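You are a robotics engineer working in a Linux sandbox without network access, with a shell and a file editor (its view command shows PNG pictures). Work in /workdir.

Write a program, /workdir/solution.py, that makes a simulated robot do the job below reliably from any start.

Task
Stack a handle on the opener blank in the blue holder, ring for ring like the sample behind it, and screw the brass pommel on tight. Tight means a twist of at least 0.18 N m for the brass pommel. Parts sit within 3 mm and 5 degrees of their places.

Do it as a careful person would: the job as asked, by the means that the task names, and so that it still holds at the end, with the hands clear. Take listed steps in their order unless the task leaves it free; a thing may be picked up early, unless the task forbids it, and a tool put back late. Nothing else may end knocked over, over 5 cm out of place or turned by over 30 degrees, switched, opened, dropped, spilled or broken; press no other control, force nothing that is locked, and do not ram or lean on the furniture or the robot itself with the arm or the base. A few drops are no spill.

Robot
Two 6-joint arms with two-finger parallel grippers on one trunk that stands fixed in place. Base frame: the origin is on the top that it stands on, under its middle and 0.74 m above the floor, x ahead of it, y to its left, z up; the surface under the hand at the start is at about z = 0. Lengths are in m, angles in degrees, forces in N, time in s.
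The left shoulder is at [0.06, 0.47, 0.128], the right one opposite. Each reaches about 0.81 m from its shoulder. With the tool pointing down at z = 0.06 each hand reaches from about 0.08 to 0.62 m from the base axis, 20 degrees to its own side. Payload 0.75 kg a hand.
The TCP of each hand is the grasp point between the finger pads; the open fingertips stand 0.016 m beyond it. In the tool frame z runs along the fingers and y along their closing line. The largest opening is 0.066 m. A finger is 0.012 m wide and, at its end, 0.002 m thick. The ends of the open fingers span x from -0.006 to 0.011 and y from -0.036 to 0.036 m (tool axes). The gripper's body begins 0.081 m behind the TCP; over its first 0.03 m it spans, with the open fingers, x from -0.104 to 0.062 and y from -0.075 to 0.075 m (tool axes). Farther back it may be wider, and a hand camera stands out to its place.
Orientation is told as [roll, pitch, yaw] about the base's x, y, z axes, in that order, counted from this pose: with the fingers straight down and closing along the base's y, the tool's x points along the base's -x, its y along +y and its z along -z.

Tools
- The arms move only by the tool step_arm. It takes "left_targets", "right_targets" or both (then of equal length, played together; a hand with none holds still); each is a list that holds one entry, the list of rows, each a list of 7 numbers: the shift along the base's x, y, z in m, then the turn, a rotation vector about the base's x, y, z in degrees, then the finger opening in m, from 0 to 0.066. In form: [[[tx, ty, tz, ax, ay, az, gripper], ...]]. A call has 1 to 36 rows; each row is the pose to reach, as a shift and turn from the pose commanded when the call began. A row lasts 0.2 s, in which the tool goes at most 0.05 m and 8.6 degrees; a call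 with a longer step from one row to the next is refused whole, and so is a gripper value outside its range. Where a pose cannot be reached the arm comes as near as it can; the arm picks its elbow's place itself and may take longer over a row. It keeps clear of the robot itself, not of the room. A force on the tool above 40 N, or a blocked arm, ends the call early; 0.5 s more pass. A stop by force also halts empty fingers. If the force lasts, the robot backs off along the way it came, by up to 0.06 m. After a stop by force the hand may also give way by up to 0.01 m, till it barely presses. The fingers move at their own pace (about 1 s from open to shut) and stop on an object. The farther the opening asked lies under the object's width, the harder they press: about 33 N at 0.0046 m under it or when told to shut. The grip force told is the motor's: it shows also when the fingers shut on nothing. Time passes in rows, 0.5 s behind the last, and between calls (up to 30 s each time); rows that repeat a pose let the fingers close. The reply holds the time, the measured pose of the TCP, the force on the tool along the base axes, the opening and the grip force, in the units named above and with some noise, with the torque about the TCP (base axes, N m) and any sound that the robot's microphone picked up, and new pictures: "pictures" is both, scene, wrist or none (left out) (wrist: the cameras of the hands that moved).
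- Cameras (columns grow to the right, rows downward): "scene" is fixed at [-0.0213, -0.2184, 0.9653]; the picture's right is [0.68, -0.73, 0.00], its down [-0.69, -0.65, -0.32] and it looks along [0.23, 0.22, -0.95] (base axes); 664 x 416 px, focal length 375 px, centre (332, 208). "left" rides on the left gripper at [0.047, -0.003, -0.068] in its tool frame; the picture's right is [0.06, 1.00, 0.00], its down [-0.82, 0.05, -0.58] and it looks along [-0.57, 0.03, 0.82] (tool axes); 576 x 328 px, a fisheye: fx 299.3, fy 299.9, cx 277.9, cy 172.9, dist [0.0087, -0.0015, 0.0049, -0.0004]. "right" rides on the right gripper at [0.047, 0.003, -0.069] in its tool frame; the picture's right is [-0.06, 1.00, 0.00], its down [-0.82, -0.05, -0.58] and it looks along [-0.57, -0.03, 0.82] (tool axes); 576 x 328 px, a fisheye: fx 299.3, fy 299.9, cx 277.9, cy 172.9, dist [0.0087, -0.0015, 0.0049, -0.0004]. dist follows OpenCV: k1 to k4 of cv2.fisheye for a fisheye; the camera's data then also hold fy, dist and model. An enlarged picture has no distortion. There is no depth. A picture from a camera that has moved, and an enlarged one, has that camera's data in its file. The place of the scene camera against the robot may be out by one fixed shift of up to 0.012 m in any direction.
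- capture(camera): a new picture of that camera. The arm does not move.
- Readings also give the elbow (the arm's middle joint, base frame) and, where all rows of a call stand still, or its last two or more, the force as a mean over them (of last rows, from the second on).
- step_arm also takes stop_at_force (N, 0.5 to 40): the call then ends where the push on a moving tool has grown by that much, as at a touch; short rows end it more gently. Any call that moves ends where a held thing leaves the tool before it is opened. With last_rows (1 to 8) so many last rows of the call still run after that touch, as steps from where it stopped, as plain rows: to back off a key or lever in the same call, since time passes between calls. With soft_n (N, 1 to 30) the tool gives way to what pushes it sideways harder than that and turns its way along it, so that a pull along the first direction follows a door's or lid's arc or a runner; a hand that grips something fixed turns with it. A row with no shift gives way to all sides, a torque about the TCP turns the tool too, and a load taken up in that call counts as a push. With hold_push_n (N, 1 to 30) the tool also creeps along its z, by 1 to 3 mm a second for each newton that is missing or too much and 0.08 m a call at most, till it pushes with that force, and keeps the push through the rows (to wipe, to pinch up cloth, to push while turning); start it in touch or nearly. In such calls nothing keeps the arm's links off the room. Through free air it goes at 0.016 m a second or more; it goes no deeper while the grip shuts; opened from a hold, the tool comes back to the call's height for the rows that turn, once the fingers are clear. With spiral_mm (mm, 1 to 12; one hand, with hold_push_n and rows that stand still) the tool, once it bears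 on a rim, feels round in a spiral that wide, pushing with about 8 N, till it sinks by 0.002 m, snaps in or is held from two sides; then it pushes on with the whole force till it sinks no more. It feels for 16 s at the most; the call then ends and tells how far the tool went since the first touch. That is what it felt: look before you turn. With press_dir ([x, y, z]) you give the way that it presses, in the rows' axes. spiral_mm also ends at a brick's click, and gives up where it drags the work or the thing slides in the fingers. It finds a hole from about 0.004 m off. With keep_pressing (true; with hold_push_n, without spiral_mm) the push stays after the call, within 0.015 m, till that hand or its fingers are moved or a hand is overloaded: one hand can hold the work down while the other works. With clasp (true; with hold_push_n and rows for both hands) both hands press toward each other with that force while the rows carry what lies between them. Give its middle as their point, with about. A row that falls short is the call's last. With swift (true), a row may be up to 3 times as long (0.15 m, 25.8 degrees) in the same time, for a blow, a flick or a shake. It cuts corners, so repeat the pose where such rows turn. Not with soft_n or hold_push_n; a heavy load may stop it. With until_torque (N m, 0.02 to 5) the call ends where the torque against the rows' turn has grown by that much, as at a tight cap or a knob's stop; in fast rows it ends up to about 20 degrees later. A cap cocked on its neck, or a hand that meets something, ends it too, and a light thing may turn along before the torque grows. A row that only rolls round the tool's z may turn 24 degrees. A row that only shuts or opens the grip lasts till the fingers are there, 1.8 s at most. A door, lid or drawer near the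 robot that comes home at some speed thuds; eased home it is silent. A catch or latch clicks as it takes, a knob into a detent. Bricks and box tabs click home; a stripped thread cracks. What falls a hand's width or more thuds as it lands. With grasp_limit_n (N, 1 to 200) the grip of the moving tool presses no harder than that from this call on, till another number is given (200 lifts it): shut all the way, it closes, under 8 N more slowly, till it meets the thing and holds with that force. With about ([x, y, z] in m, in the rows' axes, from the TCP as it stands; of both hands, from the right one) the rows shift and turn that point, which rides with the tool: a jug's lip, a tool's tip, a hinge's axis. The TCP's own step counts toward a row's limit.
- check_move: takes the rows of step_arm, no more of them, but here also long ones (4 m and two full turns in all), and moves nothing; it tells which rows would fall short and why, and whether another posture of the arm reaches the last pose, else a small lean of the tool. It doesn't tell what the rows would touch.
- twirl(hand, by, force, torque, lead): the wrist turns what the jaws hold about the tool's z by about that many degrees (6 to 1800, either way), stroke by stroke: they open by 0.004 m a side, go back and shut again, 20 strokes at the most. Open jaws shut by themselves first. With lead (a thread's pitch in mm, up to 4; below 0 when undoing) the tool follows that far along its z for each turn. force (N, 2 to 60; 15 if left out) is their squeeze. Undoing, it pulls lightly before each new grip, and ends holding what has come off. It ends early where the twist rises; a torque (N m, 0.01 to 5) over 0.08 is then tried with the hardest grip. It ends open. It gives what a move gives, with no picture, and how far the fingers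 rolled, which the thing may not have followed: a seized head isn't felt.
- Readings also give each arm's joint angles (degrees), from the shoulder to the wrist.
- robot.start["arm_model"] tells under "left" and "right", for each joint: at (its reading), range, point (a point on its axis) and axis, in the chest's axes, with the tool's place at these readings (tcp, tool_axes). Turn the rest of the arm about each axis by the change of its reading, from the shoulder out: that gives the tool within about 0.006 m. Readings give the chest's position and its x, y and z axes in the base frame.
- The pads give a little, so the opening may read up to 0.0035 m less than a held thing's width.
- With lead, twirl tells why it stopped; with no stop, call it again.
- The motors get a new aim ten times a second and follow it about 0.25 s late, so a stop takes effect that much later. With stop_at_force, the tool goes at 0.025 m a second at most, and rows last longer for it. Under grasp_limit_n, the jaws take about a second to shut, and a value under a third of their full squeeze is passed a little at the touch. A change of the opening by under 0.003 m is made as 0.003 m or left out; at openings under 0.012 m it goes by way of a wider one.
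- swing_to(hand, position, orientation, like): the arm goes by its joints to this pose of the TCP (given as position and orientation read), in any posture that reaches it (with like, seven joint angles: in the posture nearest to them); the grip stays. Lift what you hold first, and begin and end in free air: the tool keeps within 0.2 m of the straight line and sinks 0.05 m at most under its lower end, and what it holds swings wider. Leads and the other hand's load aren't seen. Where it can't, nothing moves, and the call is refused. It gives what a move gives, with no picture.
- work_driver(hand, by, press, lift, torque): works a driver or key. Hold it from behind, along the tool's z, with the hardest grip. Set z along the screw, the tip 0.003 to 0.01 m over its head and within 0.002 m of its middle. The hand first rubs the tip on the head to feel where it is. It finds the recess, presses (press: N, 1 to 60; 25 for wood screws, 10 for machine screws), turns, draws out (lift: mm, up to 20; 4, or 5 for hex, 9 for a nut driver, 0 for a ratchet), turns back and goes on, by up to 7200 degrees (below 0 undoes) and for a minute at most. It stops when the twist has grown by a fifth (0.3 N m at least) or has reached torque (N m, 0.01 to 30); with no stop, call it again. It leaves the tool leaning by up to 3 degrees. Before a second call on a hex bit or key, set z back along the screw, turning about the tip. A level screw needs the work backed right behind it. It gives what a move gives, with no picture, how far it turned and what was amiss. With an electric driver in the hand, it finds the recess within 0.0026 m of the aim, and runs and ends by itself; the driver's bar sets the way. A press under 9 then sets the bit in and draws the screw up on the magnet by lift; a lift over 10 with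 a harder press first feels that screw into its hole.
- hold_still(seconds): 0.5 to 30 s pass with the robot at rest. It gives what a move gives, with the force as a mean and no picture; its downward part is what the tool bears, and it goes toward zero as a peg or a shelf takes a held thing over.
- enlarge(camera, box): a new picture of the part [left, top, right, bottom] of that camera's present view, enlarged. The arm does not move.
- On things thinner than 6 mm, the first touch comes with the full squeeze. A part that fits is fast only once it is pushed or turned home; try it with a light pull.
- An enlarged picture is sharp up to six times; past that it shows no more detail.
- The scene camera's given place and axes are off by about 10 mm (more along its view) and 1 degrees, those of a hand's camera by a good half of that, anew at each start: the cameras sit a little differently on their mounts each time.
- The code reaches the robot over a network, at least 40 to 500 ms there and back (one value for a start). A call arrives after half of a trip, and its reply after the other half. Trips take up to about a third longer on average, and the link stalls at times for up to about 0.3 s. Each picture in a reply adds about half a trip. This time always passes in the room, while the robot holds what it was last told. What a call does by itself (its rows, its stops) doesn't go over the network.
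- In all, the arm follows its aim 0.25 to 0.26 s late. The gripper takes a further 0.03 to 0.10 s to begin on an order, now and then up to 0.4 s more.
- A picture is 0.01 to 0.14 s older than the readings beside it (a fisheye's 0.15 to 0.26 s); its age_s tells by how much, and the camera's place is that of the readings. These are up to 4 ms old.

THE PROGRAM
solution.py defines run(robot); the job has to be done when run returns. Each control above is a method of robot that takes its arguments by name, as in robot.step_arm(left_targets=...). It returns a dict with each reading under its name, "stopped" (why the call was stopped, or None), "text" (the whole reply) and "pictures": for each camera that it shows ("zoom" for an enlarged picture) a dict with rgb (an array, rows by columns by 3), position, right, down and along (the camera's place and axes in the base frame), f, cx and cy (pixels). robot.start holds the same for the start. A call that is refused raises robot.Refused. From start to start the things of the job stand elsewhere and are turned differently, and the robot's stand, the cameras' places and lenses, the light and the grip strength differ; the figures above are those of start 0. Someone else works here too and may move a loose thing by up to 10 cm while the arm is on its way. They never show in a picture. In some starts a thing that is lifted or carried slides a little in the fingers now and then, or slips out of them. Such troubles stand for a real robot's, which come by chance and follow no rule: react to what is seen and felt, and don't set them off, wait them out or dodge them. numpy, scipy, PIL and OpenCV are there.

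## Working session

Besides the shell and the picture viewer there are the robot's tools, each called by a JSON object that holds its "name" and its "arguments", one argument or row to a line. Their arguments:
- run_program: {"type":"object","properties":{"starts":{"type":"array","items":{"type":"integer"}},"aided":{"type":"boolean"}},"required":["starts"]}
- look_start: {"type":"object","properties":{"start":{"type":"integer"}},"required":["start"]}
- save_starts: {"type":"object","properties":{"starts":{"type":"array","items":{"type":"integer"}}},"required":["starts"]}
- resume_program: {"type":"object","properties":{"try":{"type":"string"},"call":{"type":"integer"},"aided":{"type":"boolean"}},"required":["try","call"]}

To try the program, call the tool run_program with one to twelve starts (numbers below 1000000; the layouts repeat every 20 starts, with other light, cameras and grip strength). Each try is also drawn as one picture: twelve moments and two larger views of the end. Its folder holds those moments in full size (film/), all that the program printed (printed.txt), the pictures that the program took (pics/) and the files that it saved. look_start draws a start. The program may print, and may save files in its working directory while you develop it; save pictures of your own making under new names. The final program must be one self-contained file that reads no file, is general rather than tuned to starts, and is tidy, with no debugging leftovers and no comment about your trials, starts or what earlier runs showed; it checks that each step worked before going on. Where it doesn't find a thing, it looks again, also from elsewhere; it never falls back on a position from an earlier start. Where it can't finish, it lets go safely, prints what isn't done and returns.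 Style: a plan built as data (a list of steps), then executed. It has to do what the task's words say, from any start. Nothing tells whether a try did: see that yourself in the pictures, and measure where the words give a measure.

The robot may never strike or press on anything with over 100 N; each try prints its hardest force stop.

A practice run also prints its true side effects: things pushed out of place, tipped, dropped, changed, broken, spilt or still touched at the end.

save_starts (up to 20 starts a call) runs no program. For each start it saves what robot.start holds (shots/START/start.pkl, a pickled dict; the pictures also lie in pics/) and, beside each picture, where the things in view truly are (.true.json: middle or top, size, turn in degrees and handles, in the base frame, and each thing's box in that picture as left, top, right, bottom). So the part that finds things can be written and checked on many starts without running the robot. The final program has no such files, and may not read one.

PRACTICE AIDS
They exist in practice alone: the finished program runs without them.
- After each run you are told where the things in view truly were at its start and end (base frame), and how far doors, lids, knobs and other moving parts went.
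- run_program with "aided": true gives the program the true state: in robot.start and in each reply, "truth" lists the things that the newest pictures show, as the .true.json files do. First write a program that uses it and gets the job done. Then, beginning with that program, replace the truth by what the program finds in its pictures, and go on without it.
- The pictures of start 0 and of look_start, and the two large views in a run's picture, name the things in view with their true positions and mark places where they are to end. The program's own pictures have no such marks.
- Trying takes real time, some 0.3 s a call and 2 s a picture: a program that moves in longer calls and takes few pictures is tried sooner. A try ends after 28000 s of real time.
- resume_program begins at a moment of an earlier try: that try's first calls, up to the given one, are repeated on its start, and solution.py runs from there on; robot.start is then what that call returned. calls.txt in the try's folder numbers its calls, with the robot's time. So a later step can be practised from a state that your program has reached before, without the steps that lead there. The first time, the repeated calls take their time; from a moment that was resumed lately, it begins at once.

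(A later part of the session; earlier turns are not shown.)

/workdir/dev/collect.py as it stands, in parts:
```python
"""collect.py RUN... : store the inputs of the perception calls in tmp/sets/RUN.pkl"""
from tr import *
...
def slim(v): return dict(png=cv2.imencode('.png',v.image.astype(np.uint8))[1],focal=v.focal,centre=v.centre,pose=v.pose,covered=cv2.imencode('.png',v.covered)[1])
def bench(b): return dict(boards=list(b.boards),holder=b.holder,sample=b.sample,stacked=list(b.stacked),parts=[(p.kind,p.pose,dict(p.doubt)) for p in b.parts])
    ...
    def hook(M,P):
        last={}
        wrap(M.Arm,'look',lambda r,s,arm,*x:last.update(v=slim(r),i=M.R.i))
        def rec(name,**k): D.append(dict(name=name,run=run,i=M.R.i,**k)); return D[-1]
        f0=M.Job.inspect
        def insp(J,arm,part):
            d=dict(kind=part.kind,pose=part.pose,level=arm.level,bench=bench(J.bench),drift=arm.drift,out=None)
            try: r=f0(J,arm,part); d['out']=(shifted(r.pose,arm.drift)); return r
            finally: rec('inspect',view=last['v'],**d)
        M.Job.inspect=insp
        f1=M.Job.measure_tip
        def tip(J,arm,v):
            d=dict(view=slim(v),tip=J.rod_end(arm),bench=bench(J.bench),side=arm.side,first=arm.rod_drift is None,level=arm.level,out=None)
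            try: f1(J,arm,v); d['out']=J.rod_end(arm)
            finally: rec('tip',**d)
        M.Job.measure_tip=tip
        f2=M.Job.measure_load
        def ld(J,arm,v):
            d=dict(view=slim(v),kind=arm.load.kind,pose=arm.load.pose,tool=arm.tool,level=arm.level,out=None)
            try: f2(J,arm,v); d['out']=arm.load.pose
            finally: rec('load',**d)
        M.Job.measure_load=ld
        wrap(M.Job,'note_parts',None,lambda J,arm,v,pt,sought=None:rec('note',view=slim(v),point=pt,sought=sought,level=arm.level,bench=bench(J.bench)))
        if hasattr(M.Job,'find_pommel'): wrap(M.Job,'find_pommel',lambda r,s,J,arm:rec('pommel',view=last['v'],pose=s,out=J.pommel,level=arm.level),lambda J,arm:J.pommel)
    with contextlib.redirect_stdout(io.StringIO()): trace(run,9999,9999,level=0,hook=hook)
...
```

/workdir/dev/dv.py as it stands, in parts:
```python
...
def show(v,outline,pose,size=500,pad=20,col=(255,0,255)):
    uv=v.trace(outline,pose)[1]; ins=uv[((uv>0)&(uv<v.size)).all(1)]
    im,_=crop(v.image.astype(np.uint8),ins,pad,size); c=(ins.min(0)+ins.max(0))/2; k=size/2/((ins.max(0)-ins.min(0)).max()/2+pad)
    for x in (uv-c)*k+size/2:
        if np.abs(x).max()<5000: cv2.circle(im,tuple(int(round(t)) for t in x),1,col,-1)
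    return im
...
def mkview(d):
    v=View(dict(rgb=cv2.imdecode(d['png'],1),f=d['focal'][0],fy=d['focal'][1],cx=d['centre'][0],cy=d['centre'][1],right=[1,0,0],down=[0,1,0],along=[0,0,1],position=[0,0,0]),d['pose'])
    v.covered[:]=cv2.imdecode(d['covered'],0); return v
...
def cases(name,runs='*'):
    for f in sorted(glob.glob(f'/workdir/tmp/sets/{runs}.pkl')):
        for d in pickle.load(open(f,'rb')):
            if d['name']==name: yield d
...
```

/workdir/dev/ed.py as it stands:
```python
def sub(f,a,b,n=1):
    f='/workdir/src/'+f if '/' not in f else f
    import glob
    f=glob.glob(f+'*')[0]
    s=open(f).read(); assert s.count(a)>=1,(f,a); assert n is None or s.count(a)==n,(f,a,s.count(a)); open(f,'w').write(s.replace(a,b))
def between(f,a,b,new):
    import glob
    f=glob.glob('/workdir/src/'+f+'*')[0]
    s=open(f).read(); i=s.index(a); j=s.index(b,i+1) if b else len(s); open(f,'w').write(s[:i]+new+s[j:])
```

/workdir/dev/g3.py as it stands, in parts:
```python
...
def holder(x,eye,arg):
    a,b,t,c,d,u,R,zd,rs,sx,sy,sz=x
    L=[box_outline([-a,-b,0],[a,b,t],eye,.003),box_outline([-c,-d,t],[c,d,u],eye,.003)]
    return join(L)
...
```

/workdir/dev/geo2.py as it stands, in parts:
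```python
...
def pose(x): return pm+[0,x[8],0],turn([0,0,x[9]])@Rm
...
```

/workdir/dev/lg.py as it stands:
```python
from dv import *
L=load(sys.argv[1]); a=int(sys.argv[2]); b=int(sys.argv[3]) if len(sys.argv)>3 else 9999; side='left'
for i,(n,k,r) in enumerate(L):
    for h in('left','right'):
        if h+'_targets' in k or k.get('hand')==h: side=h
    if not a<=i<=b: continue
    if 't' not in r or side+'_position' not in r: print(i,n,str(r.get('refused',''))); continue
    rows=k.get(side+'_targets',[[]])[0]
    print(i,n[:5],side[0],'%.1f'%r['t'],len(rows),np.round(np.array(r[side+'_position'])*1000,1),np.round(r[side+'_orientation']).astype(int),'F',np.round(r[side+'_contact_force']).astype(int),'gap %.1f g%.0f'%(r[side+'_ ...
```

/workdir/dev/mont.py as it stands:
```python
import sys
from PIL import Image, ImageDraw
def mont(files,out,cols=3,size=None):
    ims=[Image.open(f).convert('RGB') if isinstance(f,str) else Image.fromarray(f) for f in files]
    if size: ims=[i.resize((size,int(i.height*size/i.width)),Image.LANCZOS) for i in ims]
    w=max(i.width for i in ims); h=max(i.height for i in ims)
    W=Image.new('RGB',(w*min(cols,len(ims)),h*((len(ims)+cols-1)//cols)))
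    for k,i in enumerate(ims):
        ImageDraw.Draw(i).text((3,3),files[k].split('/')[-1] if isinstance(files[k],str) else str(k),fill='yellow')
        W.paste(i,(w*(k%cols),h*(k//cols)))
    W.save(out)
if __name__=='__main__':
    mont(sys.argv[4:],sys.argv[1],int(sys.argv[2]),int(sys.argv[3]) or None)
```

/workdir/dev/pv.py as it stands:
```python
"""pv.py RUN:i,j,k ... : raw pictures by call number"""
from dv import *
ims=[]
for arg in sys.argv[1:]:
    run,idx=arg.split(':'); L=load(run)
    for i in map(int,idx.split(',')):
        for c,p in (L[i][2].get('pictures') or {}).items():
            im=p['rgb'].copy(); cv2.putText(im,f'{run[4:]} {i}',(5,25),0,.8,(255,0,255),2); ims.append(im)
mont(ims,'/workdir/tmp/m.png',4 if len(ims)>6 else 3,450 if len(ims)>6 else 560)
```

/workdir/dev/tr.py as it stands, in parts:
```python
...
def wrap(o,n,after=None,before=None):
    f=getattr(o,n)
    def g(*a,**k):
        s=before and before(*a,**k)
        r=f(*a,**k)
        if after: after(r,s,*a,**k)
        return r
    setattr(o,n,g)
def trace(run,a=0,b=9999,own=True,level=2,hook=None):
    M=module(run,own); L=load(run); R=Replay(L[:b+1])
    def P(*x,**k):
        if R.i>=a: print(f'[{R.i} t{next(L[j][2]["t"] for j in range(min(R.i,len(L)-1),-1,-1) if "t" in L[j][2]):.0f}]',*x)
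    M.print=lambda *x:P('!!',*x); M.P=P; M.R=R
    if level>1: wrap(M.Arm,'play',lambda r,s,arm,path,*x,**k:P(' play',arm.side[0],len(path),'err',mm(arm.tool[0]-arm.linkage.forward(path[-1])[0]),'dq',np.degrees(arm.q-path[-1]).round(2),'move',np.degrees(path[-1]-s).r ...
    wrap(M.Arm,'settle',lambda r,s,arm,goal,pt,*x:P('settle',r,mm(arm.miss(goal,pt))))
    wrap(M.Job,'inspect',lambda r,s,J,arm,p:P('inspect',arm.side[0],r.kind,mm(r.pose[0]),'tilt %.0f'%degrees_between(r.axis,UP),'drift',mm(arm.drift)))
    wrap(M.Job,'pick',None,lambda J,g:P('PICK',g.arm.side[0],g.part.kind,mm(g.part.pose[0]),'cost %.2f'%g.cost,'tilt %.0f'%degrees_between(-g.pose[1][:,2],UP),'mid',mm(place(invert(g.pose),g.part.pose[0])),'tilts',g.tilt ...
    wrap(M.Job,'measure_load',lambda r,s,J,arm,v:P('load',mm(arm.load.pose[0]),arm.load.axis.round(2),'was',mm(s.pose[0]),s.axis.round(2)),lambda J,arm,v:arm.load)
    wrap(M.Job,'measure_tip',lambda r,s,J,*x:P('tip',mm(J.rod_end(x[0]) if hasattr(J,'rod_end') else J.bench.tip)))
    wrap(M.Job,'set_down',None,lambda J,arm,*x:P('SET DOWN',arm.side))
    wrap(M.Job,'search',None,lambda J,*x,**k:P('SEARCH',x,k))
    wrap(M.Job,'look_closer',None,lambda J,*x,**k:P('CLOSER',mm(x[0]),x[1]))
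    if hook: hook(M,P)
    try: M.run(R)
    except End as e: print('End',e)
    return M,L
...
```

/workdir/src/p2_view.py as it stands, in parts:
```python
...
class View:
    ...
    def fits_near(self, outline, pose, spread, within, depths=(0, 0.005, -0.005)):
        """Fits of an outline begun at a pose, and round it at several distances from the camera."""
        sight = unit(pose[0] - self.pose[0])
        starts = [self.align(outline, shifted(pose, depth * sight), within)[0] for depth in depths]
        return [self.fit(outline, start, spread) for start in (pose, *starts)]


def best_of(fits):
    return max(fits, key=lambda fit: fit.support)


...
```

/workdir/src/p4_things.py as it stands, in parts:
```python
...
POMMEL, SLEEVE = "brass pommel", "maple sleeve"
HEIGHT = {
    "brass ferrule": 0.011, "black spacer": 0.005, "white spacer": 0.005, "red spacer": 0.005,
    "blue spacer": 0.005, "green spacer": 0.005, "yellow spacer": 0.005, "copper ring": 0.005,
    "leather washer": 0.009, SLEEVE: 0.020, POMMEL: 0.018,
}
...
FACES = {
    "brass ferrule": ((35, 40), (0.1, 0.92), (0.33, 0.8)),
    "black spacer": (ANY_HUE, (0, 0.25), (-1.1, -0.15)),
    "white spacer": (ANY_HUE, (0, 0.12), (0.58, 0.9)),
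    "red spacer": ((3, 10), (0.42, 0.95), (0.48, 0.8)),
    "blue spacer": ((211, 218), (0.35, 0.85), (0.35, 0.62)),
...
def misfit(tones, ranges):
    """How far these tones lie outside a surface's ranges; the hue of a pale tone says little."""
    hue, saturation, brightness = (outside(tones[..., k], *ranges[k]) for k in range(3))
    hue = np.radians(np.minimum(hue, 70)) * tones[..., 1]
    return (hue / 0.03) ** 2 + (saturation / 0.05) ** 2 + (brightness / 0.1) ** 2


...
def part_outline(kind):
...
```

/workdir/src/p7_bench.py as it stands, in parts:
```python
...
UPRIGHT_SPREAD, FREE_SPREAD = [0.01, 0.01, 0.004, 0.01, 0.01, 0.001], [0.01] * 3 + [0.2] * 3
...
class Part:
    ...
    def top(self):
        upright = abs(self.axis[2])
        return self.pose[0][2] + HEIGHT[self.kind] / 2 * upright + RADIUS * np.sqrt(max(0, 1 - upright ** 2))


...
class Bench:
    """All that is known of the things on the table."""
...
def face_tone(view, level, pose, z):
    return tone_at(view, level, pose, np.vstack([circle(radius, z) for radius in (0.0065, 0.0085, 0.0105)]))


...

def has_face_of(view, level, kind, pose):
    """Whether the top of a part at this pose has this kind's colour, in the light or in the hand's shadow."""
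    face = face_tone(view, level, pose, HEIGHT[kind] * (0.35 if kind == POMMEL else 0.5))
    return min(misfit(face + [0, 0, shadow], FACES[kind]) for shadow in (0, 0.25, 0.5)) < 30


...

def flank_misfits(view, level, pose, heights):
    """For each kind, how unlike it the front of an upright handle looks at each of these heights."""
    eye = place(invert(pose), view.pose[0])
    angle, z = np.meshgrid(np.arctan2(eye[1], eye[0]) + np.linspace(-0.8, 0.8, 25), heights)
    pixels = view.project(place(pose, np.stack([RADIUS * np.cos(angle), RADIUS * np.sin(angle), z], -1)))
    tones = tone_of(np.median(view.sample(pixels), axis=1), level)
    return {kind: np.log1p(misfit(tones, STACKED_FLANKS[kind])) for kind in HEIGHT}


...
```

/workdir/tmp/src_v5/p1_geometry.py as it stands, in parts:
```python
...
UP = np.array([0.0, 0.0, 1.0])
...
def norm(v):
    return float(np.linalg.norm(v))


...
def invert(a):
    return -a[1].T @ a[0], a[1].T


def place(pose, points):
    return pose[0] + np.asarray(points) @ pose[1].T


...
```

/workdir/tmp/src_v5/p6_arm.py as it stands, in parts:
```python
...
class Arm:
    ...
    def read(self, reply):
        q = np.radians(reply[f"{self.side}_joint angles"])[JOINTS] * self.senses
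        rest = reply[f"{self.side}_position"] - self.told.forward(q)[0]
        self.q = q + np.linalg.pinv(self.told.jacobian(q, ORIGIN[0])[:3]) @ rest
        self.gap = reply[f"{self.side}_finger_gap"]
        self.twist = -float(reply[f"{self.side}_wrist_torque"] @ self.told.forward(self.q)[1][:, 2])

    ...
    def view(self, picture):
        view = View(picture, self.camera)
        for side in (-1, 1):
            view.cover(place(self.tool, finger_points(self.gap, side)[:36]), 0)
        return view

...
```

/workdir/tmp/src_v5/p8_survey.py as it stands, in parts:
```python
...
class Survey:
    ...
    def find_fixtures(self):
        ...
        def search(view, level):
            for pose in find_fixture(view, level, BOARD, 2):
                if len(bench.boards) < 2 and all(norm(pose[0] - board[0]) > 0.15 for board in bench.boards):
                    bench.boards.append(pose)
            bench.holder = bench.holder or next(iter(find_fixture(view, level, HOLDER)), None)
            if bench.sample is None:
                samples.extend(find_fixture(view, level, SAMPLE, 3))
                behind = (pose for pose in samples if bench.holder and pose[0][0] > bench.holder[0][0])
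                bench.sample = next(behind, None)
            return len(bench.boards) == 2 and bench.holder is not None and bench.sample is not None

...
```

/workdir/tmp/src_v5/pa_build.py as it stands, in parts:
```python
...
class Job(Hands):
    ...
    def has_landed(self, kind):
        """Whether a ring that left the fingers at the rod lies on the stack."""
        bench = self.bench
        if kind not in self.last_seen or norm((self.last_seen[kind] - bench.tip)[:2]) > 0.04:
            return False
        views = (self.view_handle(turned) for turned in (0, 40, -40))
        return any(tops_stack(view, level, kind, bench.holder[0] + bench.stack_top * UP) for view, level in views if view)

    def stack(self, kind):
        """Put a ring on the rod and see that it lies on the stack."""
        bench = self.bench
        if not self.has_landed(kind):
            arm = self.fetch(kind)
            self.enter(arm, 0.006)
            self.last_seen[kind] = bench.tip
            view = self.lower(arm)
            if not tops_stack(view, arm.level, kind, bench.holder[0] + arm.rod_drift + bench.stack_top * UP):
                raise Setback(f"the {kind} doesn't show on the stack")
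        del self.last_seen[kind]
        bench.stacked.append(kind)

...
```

```bash
cd /workdir/dev; python3 - <<'E'
s=open('collect.py').read()
s=s.replace("        if hasattr(M.Job,'find_pommel')","""        wrap(M,'tops_stack',lambda r,s,v,level,kind,top,*x:rec('tops',view=slim(v),level=level,kind=kind,top=top,out=r,stacked=list(M.job.bench.stacked),holder=M.job.bench.holder,side=norm(v.pose[0]-top)>.17))
        wrap(M,'read_handle',lambda r,s,v,pose:rec('handle',view=slim(v),pose=pose,out=r))
        if hasattr(M.Job,'find_pommel')""")
open('collect.py','w').write(s)
s=open('tr.py').read()
s=s.replace("lambda J,g:P('PICK'","lambda J,g,*x:P('PICK'").replace("'tilts',g.tilts))","'tilts',getattr(g,'tilts',x)))").replace("    wrap(M.Job,'look_closer'","    if hasattr(M.Job,'look_closer'): wrap(M.Job,'look_closer'")
open('tr.py','w').write(s)
E
export OMP_NUM_THREADS=1 OPENBLAS_NUM_THREADS=1
(timeout 570 python3 collect.py 029_start29 028_start22 028_start25 026_start20 026_start24) & (timeout 570 python3 collect.py 029_start32 028_start26 028_start28 026_start27 026_start34); wait
```

```text
029_start29 230
028_start22 102
028_start25 108
026_start20 93
026_start24 98
029_start32 185
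028_start26 111
028_start28 106
026_start27 103
026_start34 104
```

```bash
cd /workdir/dev; cat > d1.py <<'E'
from dv import *
ims=[]; rows={}
for d in cases('tops'):
    v=mkview(d['view']); kind=d['kind']; mid=d['top']+HEIGHT[kind]/2*UP
    fit=best_of(v.fits_near(part_outline(kind),(mid,np.eye(3)),UPRIGHT_SPREAD,.008))
    s=fit.pose[0]-v.pose[0]; k=((mid-v.pose[0])[:2]@s[:2])/(s[:2]@s[:2]); at=v.pose[0]+k*s-mid
    bad=d['run']=='029_start29' and len(d['stacked'])>=7
    txt='%s %.2f dz%.1f at%.1f/%.1f'%(kind.split()[0][:3],fit.support,1000*(fit.pose[0]-mid)[2],1000*at[2],1000*norm(at[:2]))
    if d['side'] or bad:
        print(len(ims),d['run'],d['i'],'SIDE' if d['side'] else 'near',d['out'],txt,has_face_of(v,d['level'],kind,fit.pose)); ims.append(show(v,part_outline(kind),fit.pose,300,60))
    else: rows.setdefault(d['run'],[]).append((fit.support,1000*(fit.pose[0]-mid)[2],1000*at[2],1000*norm(at[:2])))
for r,x in rows.items():
    x=np.array(x); print(r,'sup min %.2f'%x[:,0].min(),'dz',x[:,1].round(0).astype(int),'at',x[:,2].round(0).astype(int),'side',x[:,3].max().round(1))
mont(ims,'/workdir/tmp/m.png',6)
E
python3 d1.py
```

```text
0 029_start29 185 SIDE False map 0.40 dz-1.1 at0.1/0.3 False
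1 029_start29 187 SIDE True map 0.55 dz2.1 at1.9/8.6 True
2 029_start29 206 near True cop 0.47 dz1.9 at3.2/9.1 True
3 029_start29 224 near False lea 0.48 dz3.5 at12.0/8.2 False
4 029_start29 226 SIDE False lea 0.30 dz-2.9 at-4.5/10.6 False
5 029_start29 228 SIDE False lea 0.54 dz-8.4 at-9.7/9.5 True
6 029_start29 230 SIDE False lea 0.56 dz4.8 at9.7/7.8 False
7 029_start29 248 SIDE False lea 0.31 dz-12.8 at-9.8/9.2 False
8 029_start29 250 SIDE False lea 0.53 dz-1.0 at-0.5/8.3 False
9 029_start29 252 SIDE False lea 0.56 dz8.8 at8.2/8.5 False
10 029_start29 284 near False lea 0.82 dz-11.7 at-11.3/1.0 True
11 029_start29 286 SIDE False lea 0.82 dz-8.3 at-9.0/0.0 True
12 029_start29 288 SIDE False lea 0.82 dz-9.7 at-8.9/1.5 True
13 029_start29 290 SIDE False lea 0.84 dz-8.2 at-9.8/1.7 True
14 029_start32 53 SIDE False bla 0.72 dz-1.8 at-3.6/0.3 False
15 029_start32 55 SIDE False bla 0.74 dz-2.4 at-2.6/0.7 False
16 029_start32 57 SIDE False bla 0.73 dz-0.2 at-3.3/0.2 False
17 029_start32 293 SIDE False lea 0.69 dz-6.9 at-7.2/0.1 True
18 029_start32 295 SIDE False lea 0.70 dz-6.4 at-6.0/0.4 True
19 029_start32 297 SIDE False lea 0.67 dz-6.6 at-6.8/0.4 False
20 029_start32 377 SIDE False whi 0.67 dz-3.7 at-3.2/0.8 False
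21 029_start32 379 SIDE False whi 0.66 dz-3.8 at-1.9/0.8 False
22 029_start32 381 SIDE False whi 0.69 dz-2.3 at-3.1/1.1 False
23 029_start32 432 SIDE False blu 0.84 dz-1.4 at-3.3/0.6 False
24 029_start32 434 SIDE False blu 0.85 dz-1.8 at-2.1/1.0 False
25 029_start32 436 SIDE False blu 0.84 dz-0.6 at-3.3/0.8 False
026_start20 sup min 0.75 dz [-1 -1 -1  0  0  0 -1 -1 -1 -1 -2 -1 -1 -2] at [ 0 -1  0 -1 -1 -1 -1 -1  0  0 -1 -1 -1 -1] side 1.3
026_start24 sup min 0.80 dz [ 0  0  0 -1 -1  0 -1 -1 -1 -1 -1 -1  0 -1] at [-1  0  0 -1 -2  0  0 -1 -1 -1 -1 -1  0 -2] side 1.3
026_start27 sup min 0.75 dz [-1 -1  0  0  0  0  0 -1 -1 -1 -2 -1 -3 -1] at [ 1  1  1  0  0  0  0 -1 -1 -1 -1 -1 -1 -1] side 1.8
026_start34 sup min 0.73 dz [ 0  0  0  0  0 -1 -1 -1  0 -1 -1 -1 -2 -1] at [ 2  1  1  0  0  0  0  0 -1  0 -1 -1 -1 -1] side 0.7
028_start22 sup min 0.74 dz [-1  0 -1  0  0 -1 -1  0 -1 -1 -1 -1 -1 -1] at [ 0  1  0  0  1 -1 -1  0  0  0  0 -1  0 -1] side 2.5
028_start25 sup min 0.78 dz [ 0  1  0 -1  0 -1 -1 -1 -1 -2 -1 -1 -1 -1] at [-1 -1 -1 -2 -1 -2 -1 -2 -1 -2 -1 -2 -2 -1] side 1.5
028_start26 sup min 0.72 dz [-1  0  0 -1 -1 -1 -1 -2 -1 -1 -2 -1 -1 -1] at [ 0  0  0  0 -1 -1 -1 -2 -1 -1 -1 -1 -1 -1] side 0.4
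028_start28 sup min 0.81 dz [-1 -1 -1 -1  0 -1 -1 -1 -1 -1 -1 -1 -1 -1] at [ 2  3  3 -2 -2 -2  1  0 -2  0  0 -2  0 -2] side 1.6
029_start29 sup min 0.75 dz [ 0 -1  0 -1 -1  0 -1] at [ 0 -1  1 -2 -3 -2 -2] side 1.4
029_start32 sup min 0.72 dz [-1 -1  0 -1 -1 -1 -2 -1 -1 -1  0 -1 -1 -1] at [ 0 -1  0 -2 -2  0 -2 -2 -1 -1 -1 -1 -1 -1] side 0.6
```

View /workdir/tmp/m.png

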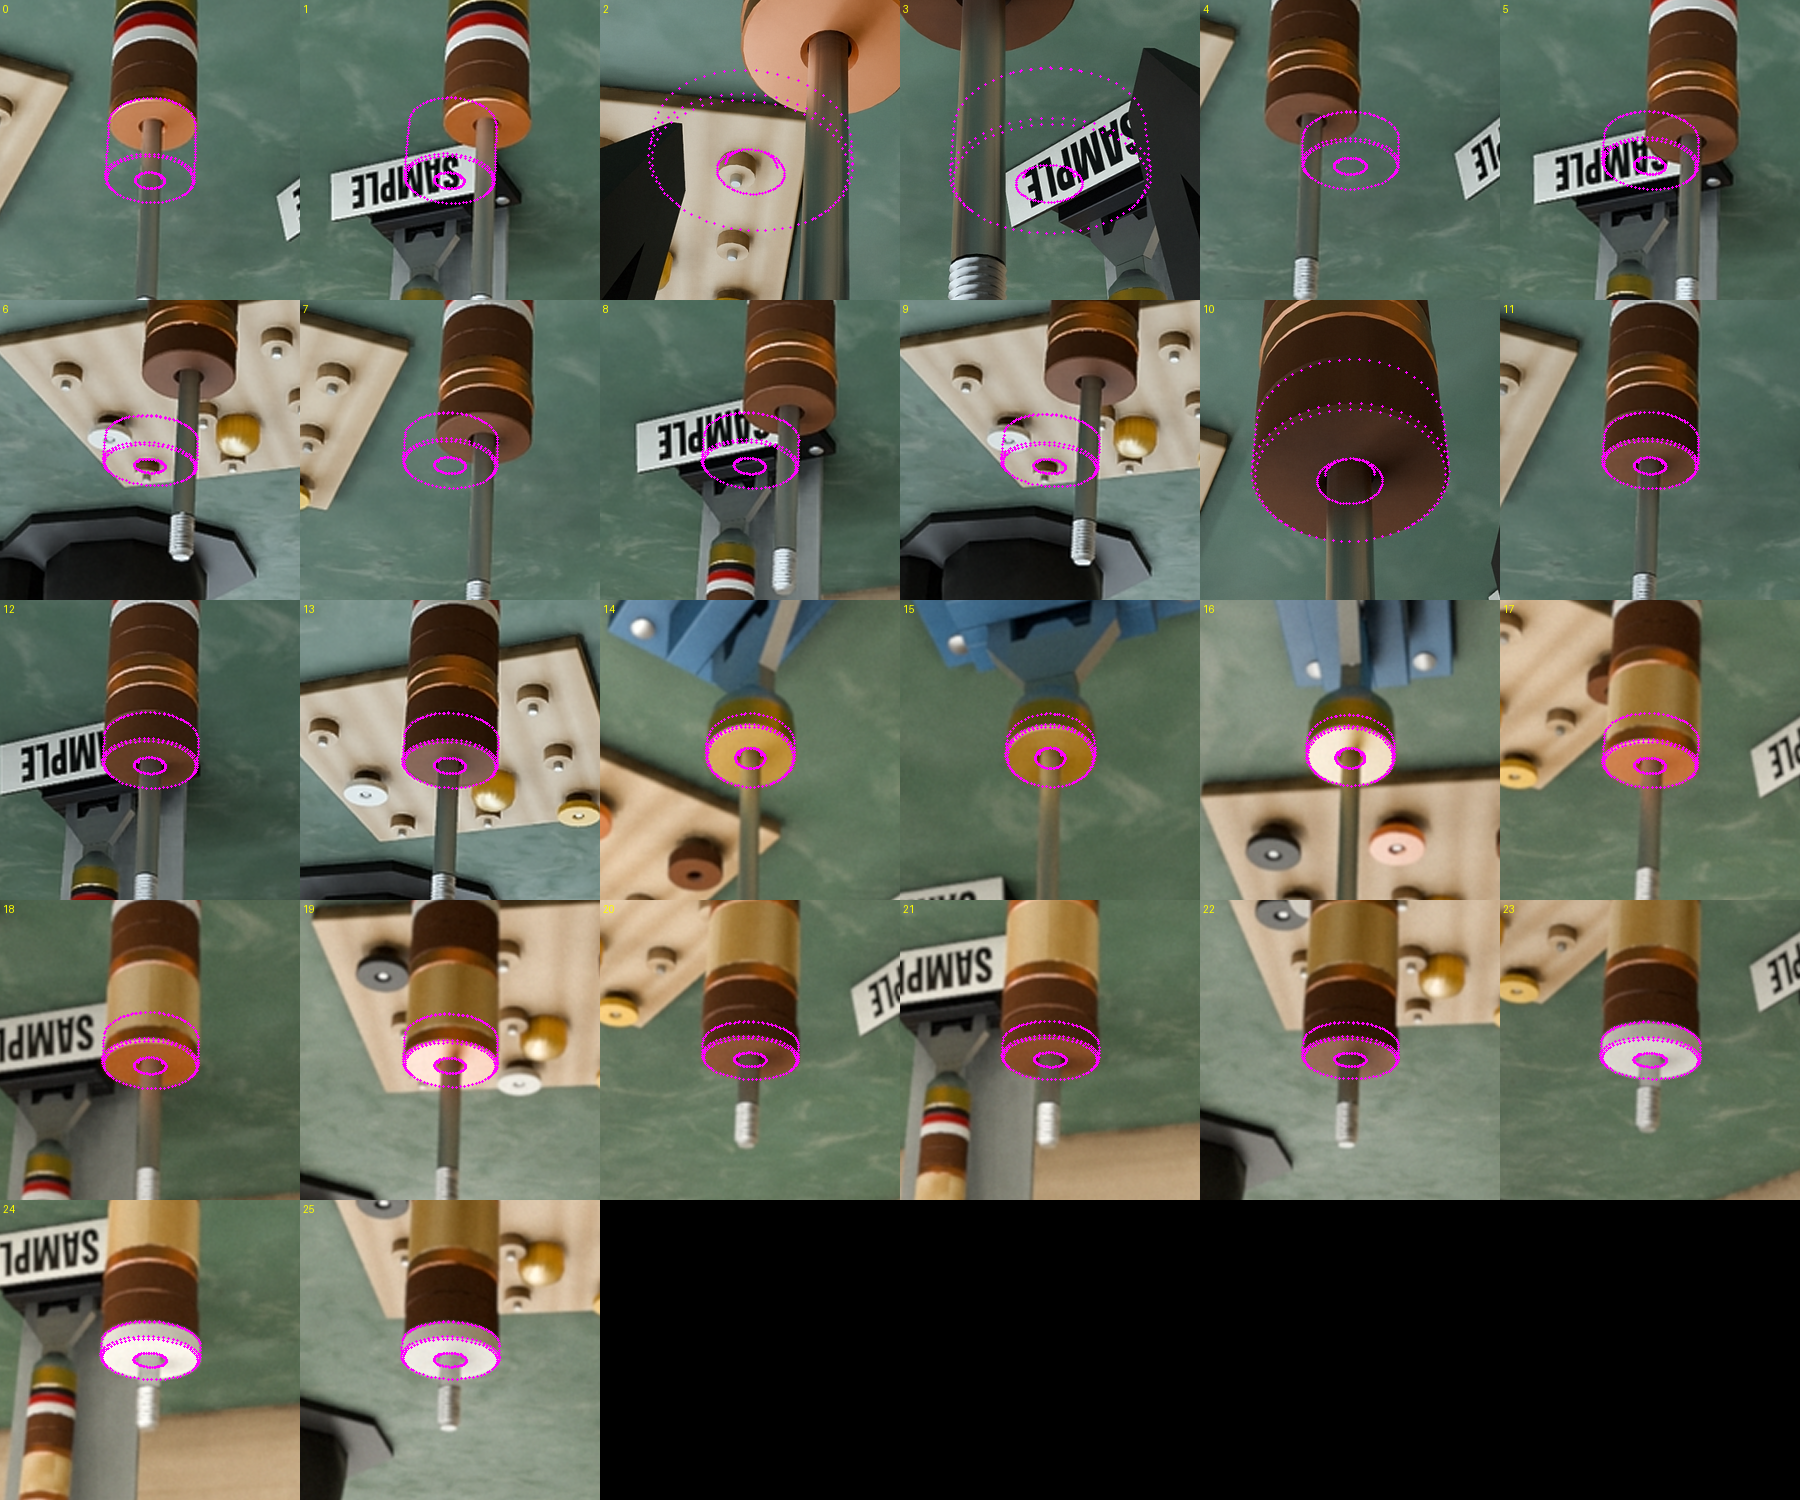

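```bash
cd /workdir/dev; python3 - <<'E'
from ed import *
between('p7','def has_face_of(','def flank_misfits(','''def has_face_of(view, level, kind, pose, rivals=()):
    """Whether the top of a part at this pose has this kind's colour, shaded or not, rather than a rival kind's."""
    face = face_tone(view, level, pose, HEIGHT[kind] * (0.35 if kind == POMMEL else 0.5))
    return (min(misfit(face + [0, 0, shadow], FACES[kind]) for shadow in (0, 0.25, 0.5)) < 30
            and all(misfit(face, FACES[kind]) <= misfit(face, FACES[rival]) for rival in rivals))


def tops_stack(view, level, kind, bench, drift=0):
    """Whether the picture shows one more ring, of this kind, lying on the stack."""
    middle = bench.holder[0] + drift + (bench.stack_top + HEIGHT[kind] / 2) * UP
    fit = best_of(view.fits_near(part_outline(kind), (middle, np.eye(3)), UPRIGHT_SPREAD, 0.008))
    miss = fit.pose[0] - middle
    return (fit.support > 0.62 and norm(miss[:2]) < 0.008 and abs(miss[2]) < 0.0045
            and has_face_of(view, level, kind, fit.pose, bench.stacked[-1:]))


''')
sub('pa',"tops_stack(view, level, kind, bench.holder[0] + bench.stack_top * UP) for","tops_stack(view, level, kind, bench) for")
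sub('pa',"tops_stack(view, arm.level, kind, bench.holder[0] + arm.rod_drift + bench.stack_top * UP)","tops_stack(view, arm.level, kind, bench, arm.rod_drift)")
sub('p8',"""                behind = (pose for pose in samples if bench.holder and pose[0][0] > bench.holder[0][0])
""","""                behind = (pose for pose in samples if bench.holder and place(invert(pose), bench.holder[0])[0] < -0.08)
""")
s=open('collect.py').read()
s=s.replace("v,level,kind,top,*x:rec('tops',view=slim(v),level=level,kind=kind,top=top,","v,level,kind,top,*x:rec('tops',view=slim(v),level=level,kind=kind,top=top if isinstance(top,np.ndarray) else top.holder[0]+top.stack_top*UP+(x[0] if x else 0),")
open('collect.py','w').write(s)
E
cat > rs.py <<'E'
"""regression of tops_stack"""
from dv import *
n=0
for d in cases('tops'):
    v=mkview(d['view']); b=Bench([]); b.holder=d['holder']; b.stacked=d['stacked']; n+=1
    r=tops_stack(v,d['level'],d['kind'],b,d['top']-b.holder[0]-b.stack_top*UP)
    if bool(r)!=bool(d['out']): print(d['run'],d['i'],d['kind'],d['stacked'][-1:],d['side'],'old',d['out'],'new',r)
print(n)
E
python3 rs.py; python3 tr.py 029_start32 480 620 1 | cut -c1-200
```

```text
026_start24 160 maple sleeve ['copper ring'] False old True new False
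026_start34 184 maple sleeve ['copper ring'] False old True new False
028_start22 169 maple sleeve ['copper ring'] False old True new False
029_start29 187 maple sleeve ['copper ring'] True old True new False
029_start29 206 copper ring ['maple sleeve'] False old True new False
159
[480 t793] inspect r brass pommel [ 309.7 -163.8   18. ] tilt 0 drift [-1.5  0.9 -0.7]
[482 t797] settle True [ 0.9  0.1 -1.2]
[485 t800] SET DOWN right
[487 t804] !! start the pommel on the rod: the held thing left the tool
[487 t804] SEARCH ('brass pommel',) {'thorough': True}
[489 t808] CLOSER [ 304.1 -165.8   19. ] brass pommel
[491 t811] PICK r brass pommel [ 311.8 -162.4   16.2] cost 1.53 tilt 0 mid [ 1.5  0.  12. ] tilts (0, -20, -40, -55, 20, 26, 32, 38, 45, 54, 63)
[493 t815] inspect r brass pommel [ 311.8 -162.4   16.2] tilt 0 drift [-1.5  0.   1.5]
[495 t820] inspect r brass pommel [ 311.8 -162.4   16.2] tilt 0 drift [-0.2 -0.7  1.9]
[496 t822] settle True [0.2 0.9 0.2]
[499 t826] SET DOWN right
[501 t831] !! start the pommel on the rod: the held thing left the tool
[501 t831] SEARCH ('brass pommel',) {'thorough': True}
[503 t833] PICK l brass pommel [233.1 -28.    9. ] cost 0.72 tilt 0 mid [ 1.5 -0.  10. ] tilts [0]
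[506 t842] inspect l brass pommel [233.6 -31.8   4.6] tilt 36 drift [0.  0.  3.2]
[506 t842] !! start the pommel on the rod: the brass pommel can't be reached as it lies
[506 t842] PICK l brass pommel [233.6 -31.8   4.6] cost 2.62 tilt 16 mid [ 7.  0. 14.] tilts (0, -20, -40, -55, 20, 26, 32, 38, 45, 54, 63)
[508 t848] !! start the pommel on the rod: the brass pommel isn't where it was
[508 t848] SEARCH ('brass pommel',) {'thorough': True}
[511 t858] PICK l brass pommel [232.5 -27.3   9. ] cost 1.08 tilt 0 mid [ 1.5  0.  10. ] tilts [0]
[514 t868] inspect l brass pommel [232.5 -27.3   9. ] tilt 0 drift [-1.6 -0.4  7.4]
[516 t872] !! start the pommel on the rod: the brass pommel isn't where it was
[516 t872] SEARCH ('brass pommel',) {'thorough': True}
[519 t882] PICK l brass pommel [232.4 -27.7   9. ] cost 1.32 tilt 0 mid [ 1.5 -0.  10. ] tilts [0]
[522 t892] !! start the pommel on the rod: the brass pommel isn't where it was
[522 t892] SEARCH ('brass pommel',) {'thorough': True}
[525 t902] PICK l brass pommel [232.9 -27.3   9. ] cost 1.44 tilt 0 mid [ 1.5  0.  10. ] tilts [0]
[528 t912] inspect l brass pommel [232.9 -27.3   9. ] tilt 0 drift [-1.9 -0.1  7.9]
[531 t920] !! start the pommel on the rod: the brass pommel isn't where it was
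[531 t920] SEARCH ('brass pommel',) {'thorough': True}
[535 t932] PICK l brass pommel [232.4 -28.    9. ] cost 1.68 tilt 0 mid [ 1.5  0.  10. ] tilts [0]
[539 t943] inspect l brass pommel [232.4 -28.    9. ] tilt 0 drift [-2.3  1.   6.7]
[541 t946] inspect l brass pommel [232.4 -28.    9. ] tilt 0 drift [-1.3  0.6  8.6]
[544 t950] settle True [ 0.4  0.1 -0.6]
[550 t965] load [ 1.2 -0.1  9.2] [-0.12 -0.01 -0.99] was [2.6 0.  7.7] [-0. -0. -1.]
[550 t965] tip [294.9  50.  197.5]
[552 t967] load [ 1.8 -0.1  9.2] [-0. -0. -1.] was [ 1.2 -0.1  9.2] [-0.12 -0.01 -0.99]
[552 t967] tip [294.8  50.  196.9]
[554 t969] load [ 1.9 -0.1  9.1] [-0. -0. -1.] was [ 1.8 -0.1  9.2] [-0. -0. -1.]
[554 t969] tip [295.2  50.3 197.7]
[556 t972] settle True [-0.5 -0.5  0.3]
[559 t975] load [ 2.1 -0.2  8.7] [-0. -0. -1.] was [ 1.9 -0.1  9.1] [-0. -0. -1.]
[560 t977] !! start the pommel on the rod: the brass pommel caught on the rod's end
[562 t979] load [ 1.2 -0.1  9.2] [-0.13 -0.01 -0.99] was [ 2.1 -0.2  8.7] [-0. -0. -1.]
[562 t979] tip [295.   50.1 197.4]
[562 t979] !! start the pommel on the rod: the pommel has turned in the fingers
[562 t979] SET DOWN left
[567 t991] PICK l brass pommel [199.9  99.6   9. ] cost 0.72 tilt 0 mid [ 1.5  0.  10. ] tilts [0]
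[569 t992] inspect l brass pommel [199.9  99.6   9. ] tilt 0 drift [ 0.3 -0.5  7.9]
[571 t995] inspect l brass pommel [199.9  99.6   9. ] tilt 0 drift [-0.6 -2.1  4.6]
[572 t997] settle True [-0.9 -0.2  0.4]
[578 t1009] load [ 2.3 -0.1  6.4] [-0.12  0.02 -0.99] was [1.1 0.  9. ] [-0.  0. -1.]
[578 t1009] tip [295.4  49.8 197.8]
[580 t1012] load [ 2.5 -0.2  6.8] [-0. -0. -1.] was [ 2.3 -0.1  6.4] [-0.12  0.02 -0.99]
[580 t1012] tip [294.7  50.2 197. ]
[582 t1015] load [ 2.6 -0.2  6.6] [-0. -0. -1.] was [ 2.5 -0.2  6.8] [-0. -0. -1.]
[582 t1015] tip [295.4  50.3 197.5]
[584 t1018] settle True [ 0.5  0.5 -0.3]
[587 t1020] load [ 3.  -0.1  6. ] [-0.  0. -1.] was [ 2.6 -0.2  6.6] [-0. -0. -1.]
[588 t1022] !! start the pommel on the rod: the brass pommel caught on the rod's end
[588 t1022] SET DOWN left
[591 t1031] !! start the pommel on the rod: the held thing left the tool
[591 t1031] SEARCH ('brass pommel',) {'thorough': True}
[595 t1037] PICK l brass pommel [203.9  90.5   9. ] cost 0.72 tilt 0 mid [ 1.5  0.  10. ] tilts [0]
[597 t1041] inspect l brass pommel [203.9  90.5   9. ] tilt 0 drift [-2.1  1.7  7.7]
[599 t1046] !! start the pommel on the rod: the brass pommel isn't where it was
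[600 t1052] !! Not done: start the pommel on the rod; screw the pommel down; tighten the pommel; leave the handle upright; compare the handle with the sample
```

```bash
cd /workdir/dev; python3 pv.py 029_start32:506,508,514,516,522,531,550,554,559,562,587,599; python3 lg.py 029_start32 550 562 | cut -c1-170;  python3 lg.py 029_start32 582 588 | cut -c1-170
```

```text
550 enlarge 
551 step_ l 967.2 7 [304.2  59.1 229.5] [-1 -4 54] F [-5 11 -6] gap 24.7 g33  []
552 enlarge 
553 step_ l 969.3 6 [303.2  64.7 229.4] [ 0  2 69] F [  6 -11   4] gap 24.7 g34  []
554 enlarge 
555 step_ l 971.4 6 [297.2  48.3 220.1] [ 0  3 69] F [  6 -10   4] gap 24.7 g32  []
556 step_ l 972.2 1 [297.2  48.4 219.1] [ 0  2 70] F [  6 -11   3] gap 24.7 g33  []
557 step_ l 974.0 6 [297.1  49.3 215.7] [-1  3 70] F [  5 -11   8] gap 24.7 g33  []
558 step_ l 974.9 1 [297.8  49.3 215.6] [-2  4 69] F [ 4 -8 12] gap 24.7 g33  []
559 enlarge 
560 step_ l 976.8 6 [298.9  49.5 238.7] [-1  4 69] F [-6  9 -6] gap 24.7 g33  []
561 step_ l 978.6 6 [308.   62.6 229.5] [-1  2 54] F [  6 -10   3] gap 24.7 g34  []
562 enlarge 
582 enlarge 
583 step_ l 1017.0 6 [296.3  49.6 216.4] [ 1  2 84] F [  7 -11   4] gap 24.9 g33  []
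584 step_ l 1017.8 1 [297.9  50.2 215.8] [ 1  2 84] F [ 3 -6  0] gap 24.9 g33  []
585 step_ l 1019.4 5 [296.9  50.5 213.1] [ 0  3 84] F [ 5 -7  6] gap 24.9 g33  []
586 step_ l 1020.1 1 [296.5  50.7 213.1] [ 0  4 84] F [ 5 -8 12] gap 24.9 g33  []
587 enlarge 
588 step_ l 1022.1 6 [296.3  51.3 237. ] [ 0  4 84] F [-5 10 -7] gap 24.9 g33  []
```

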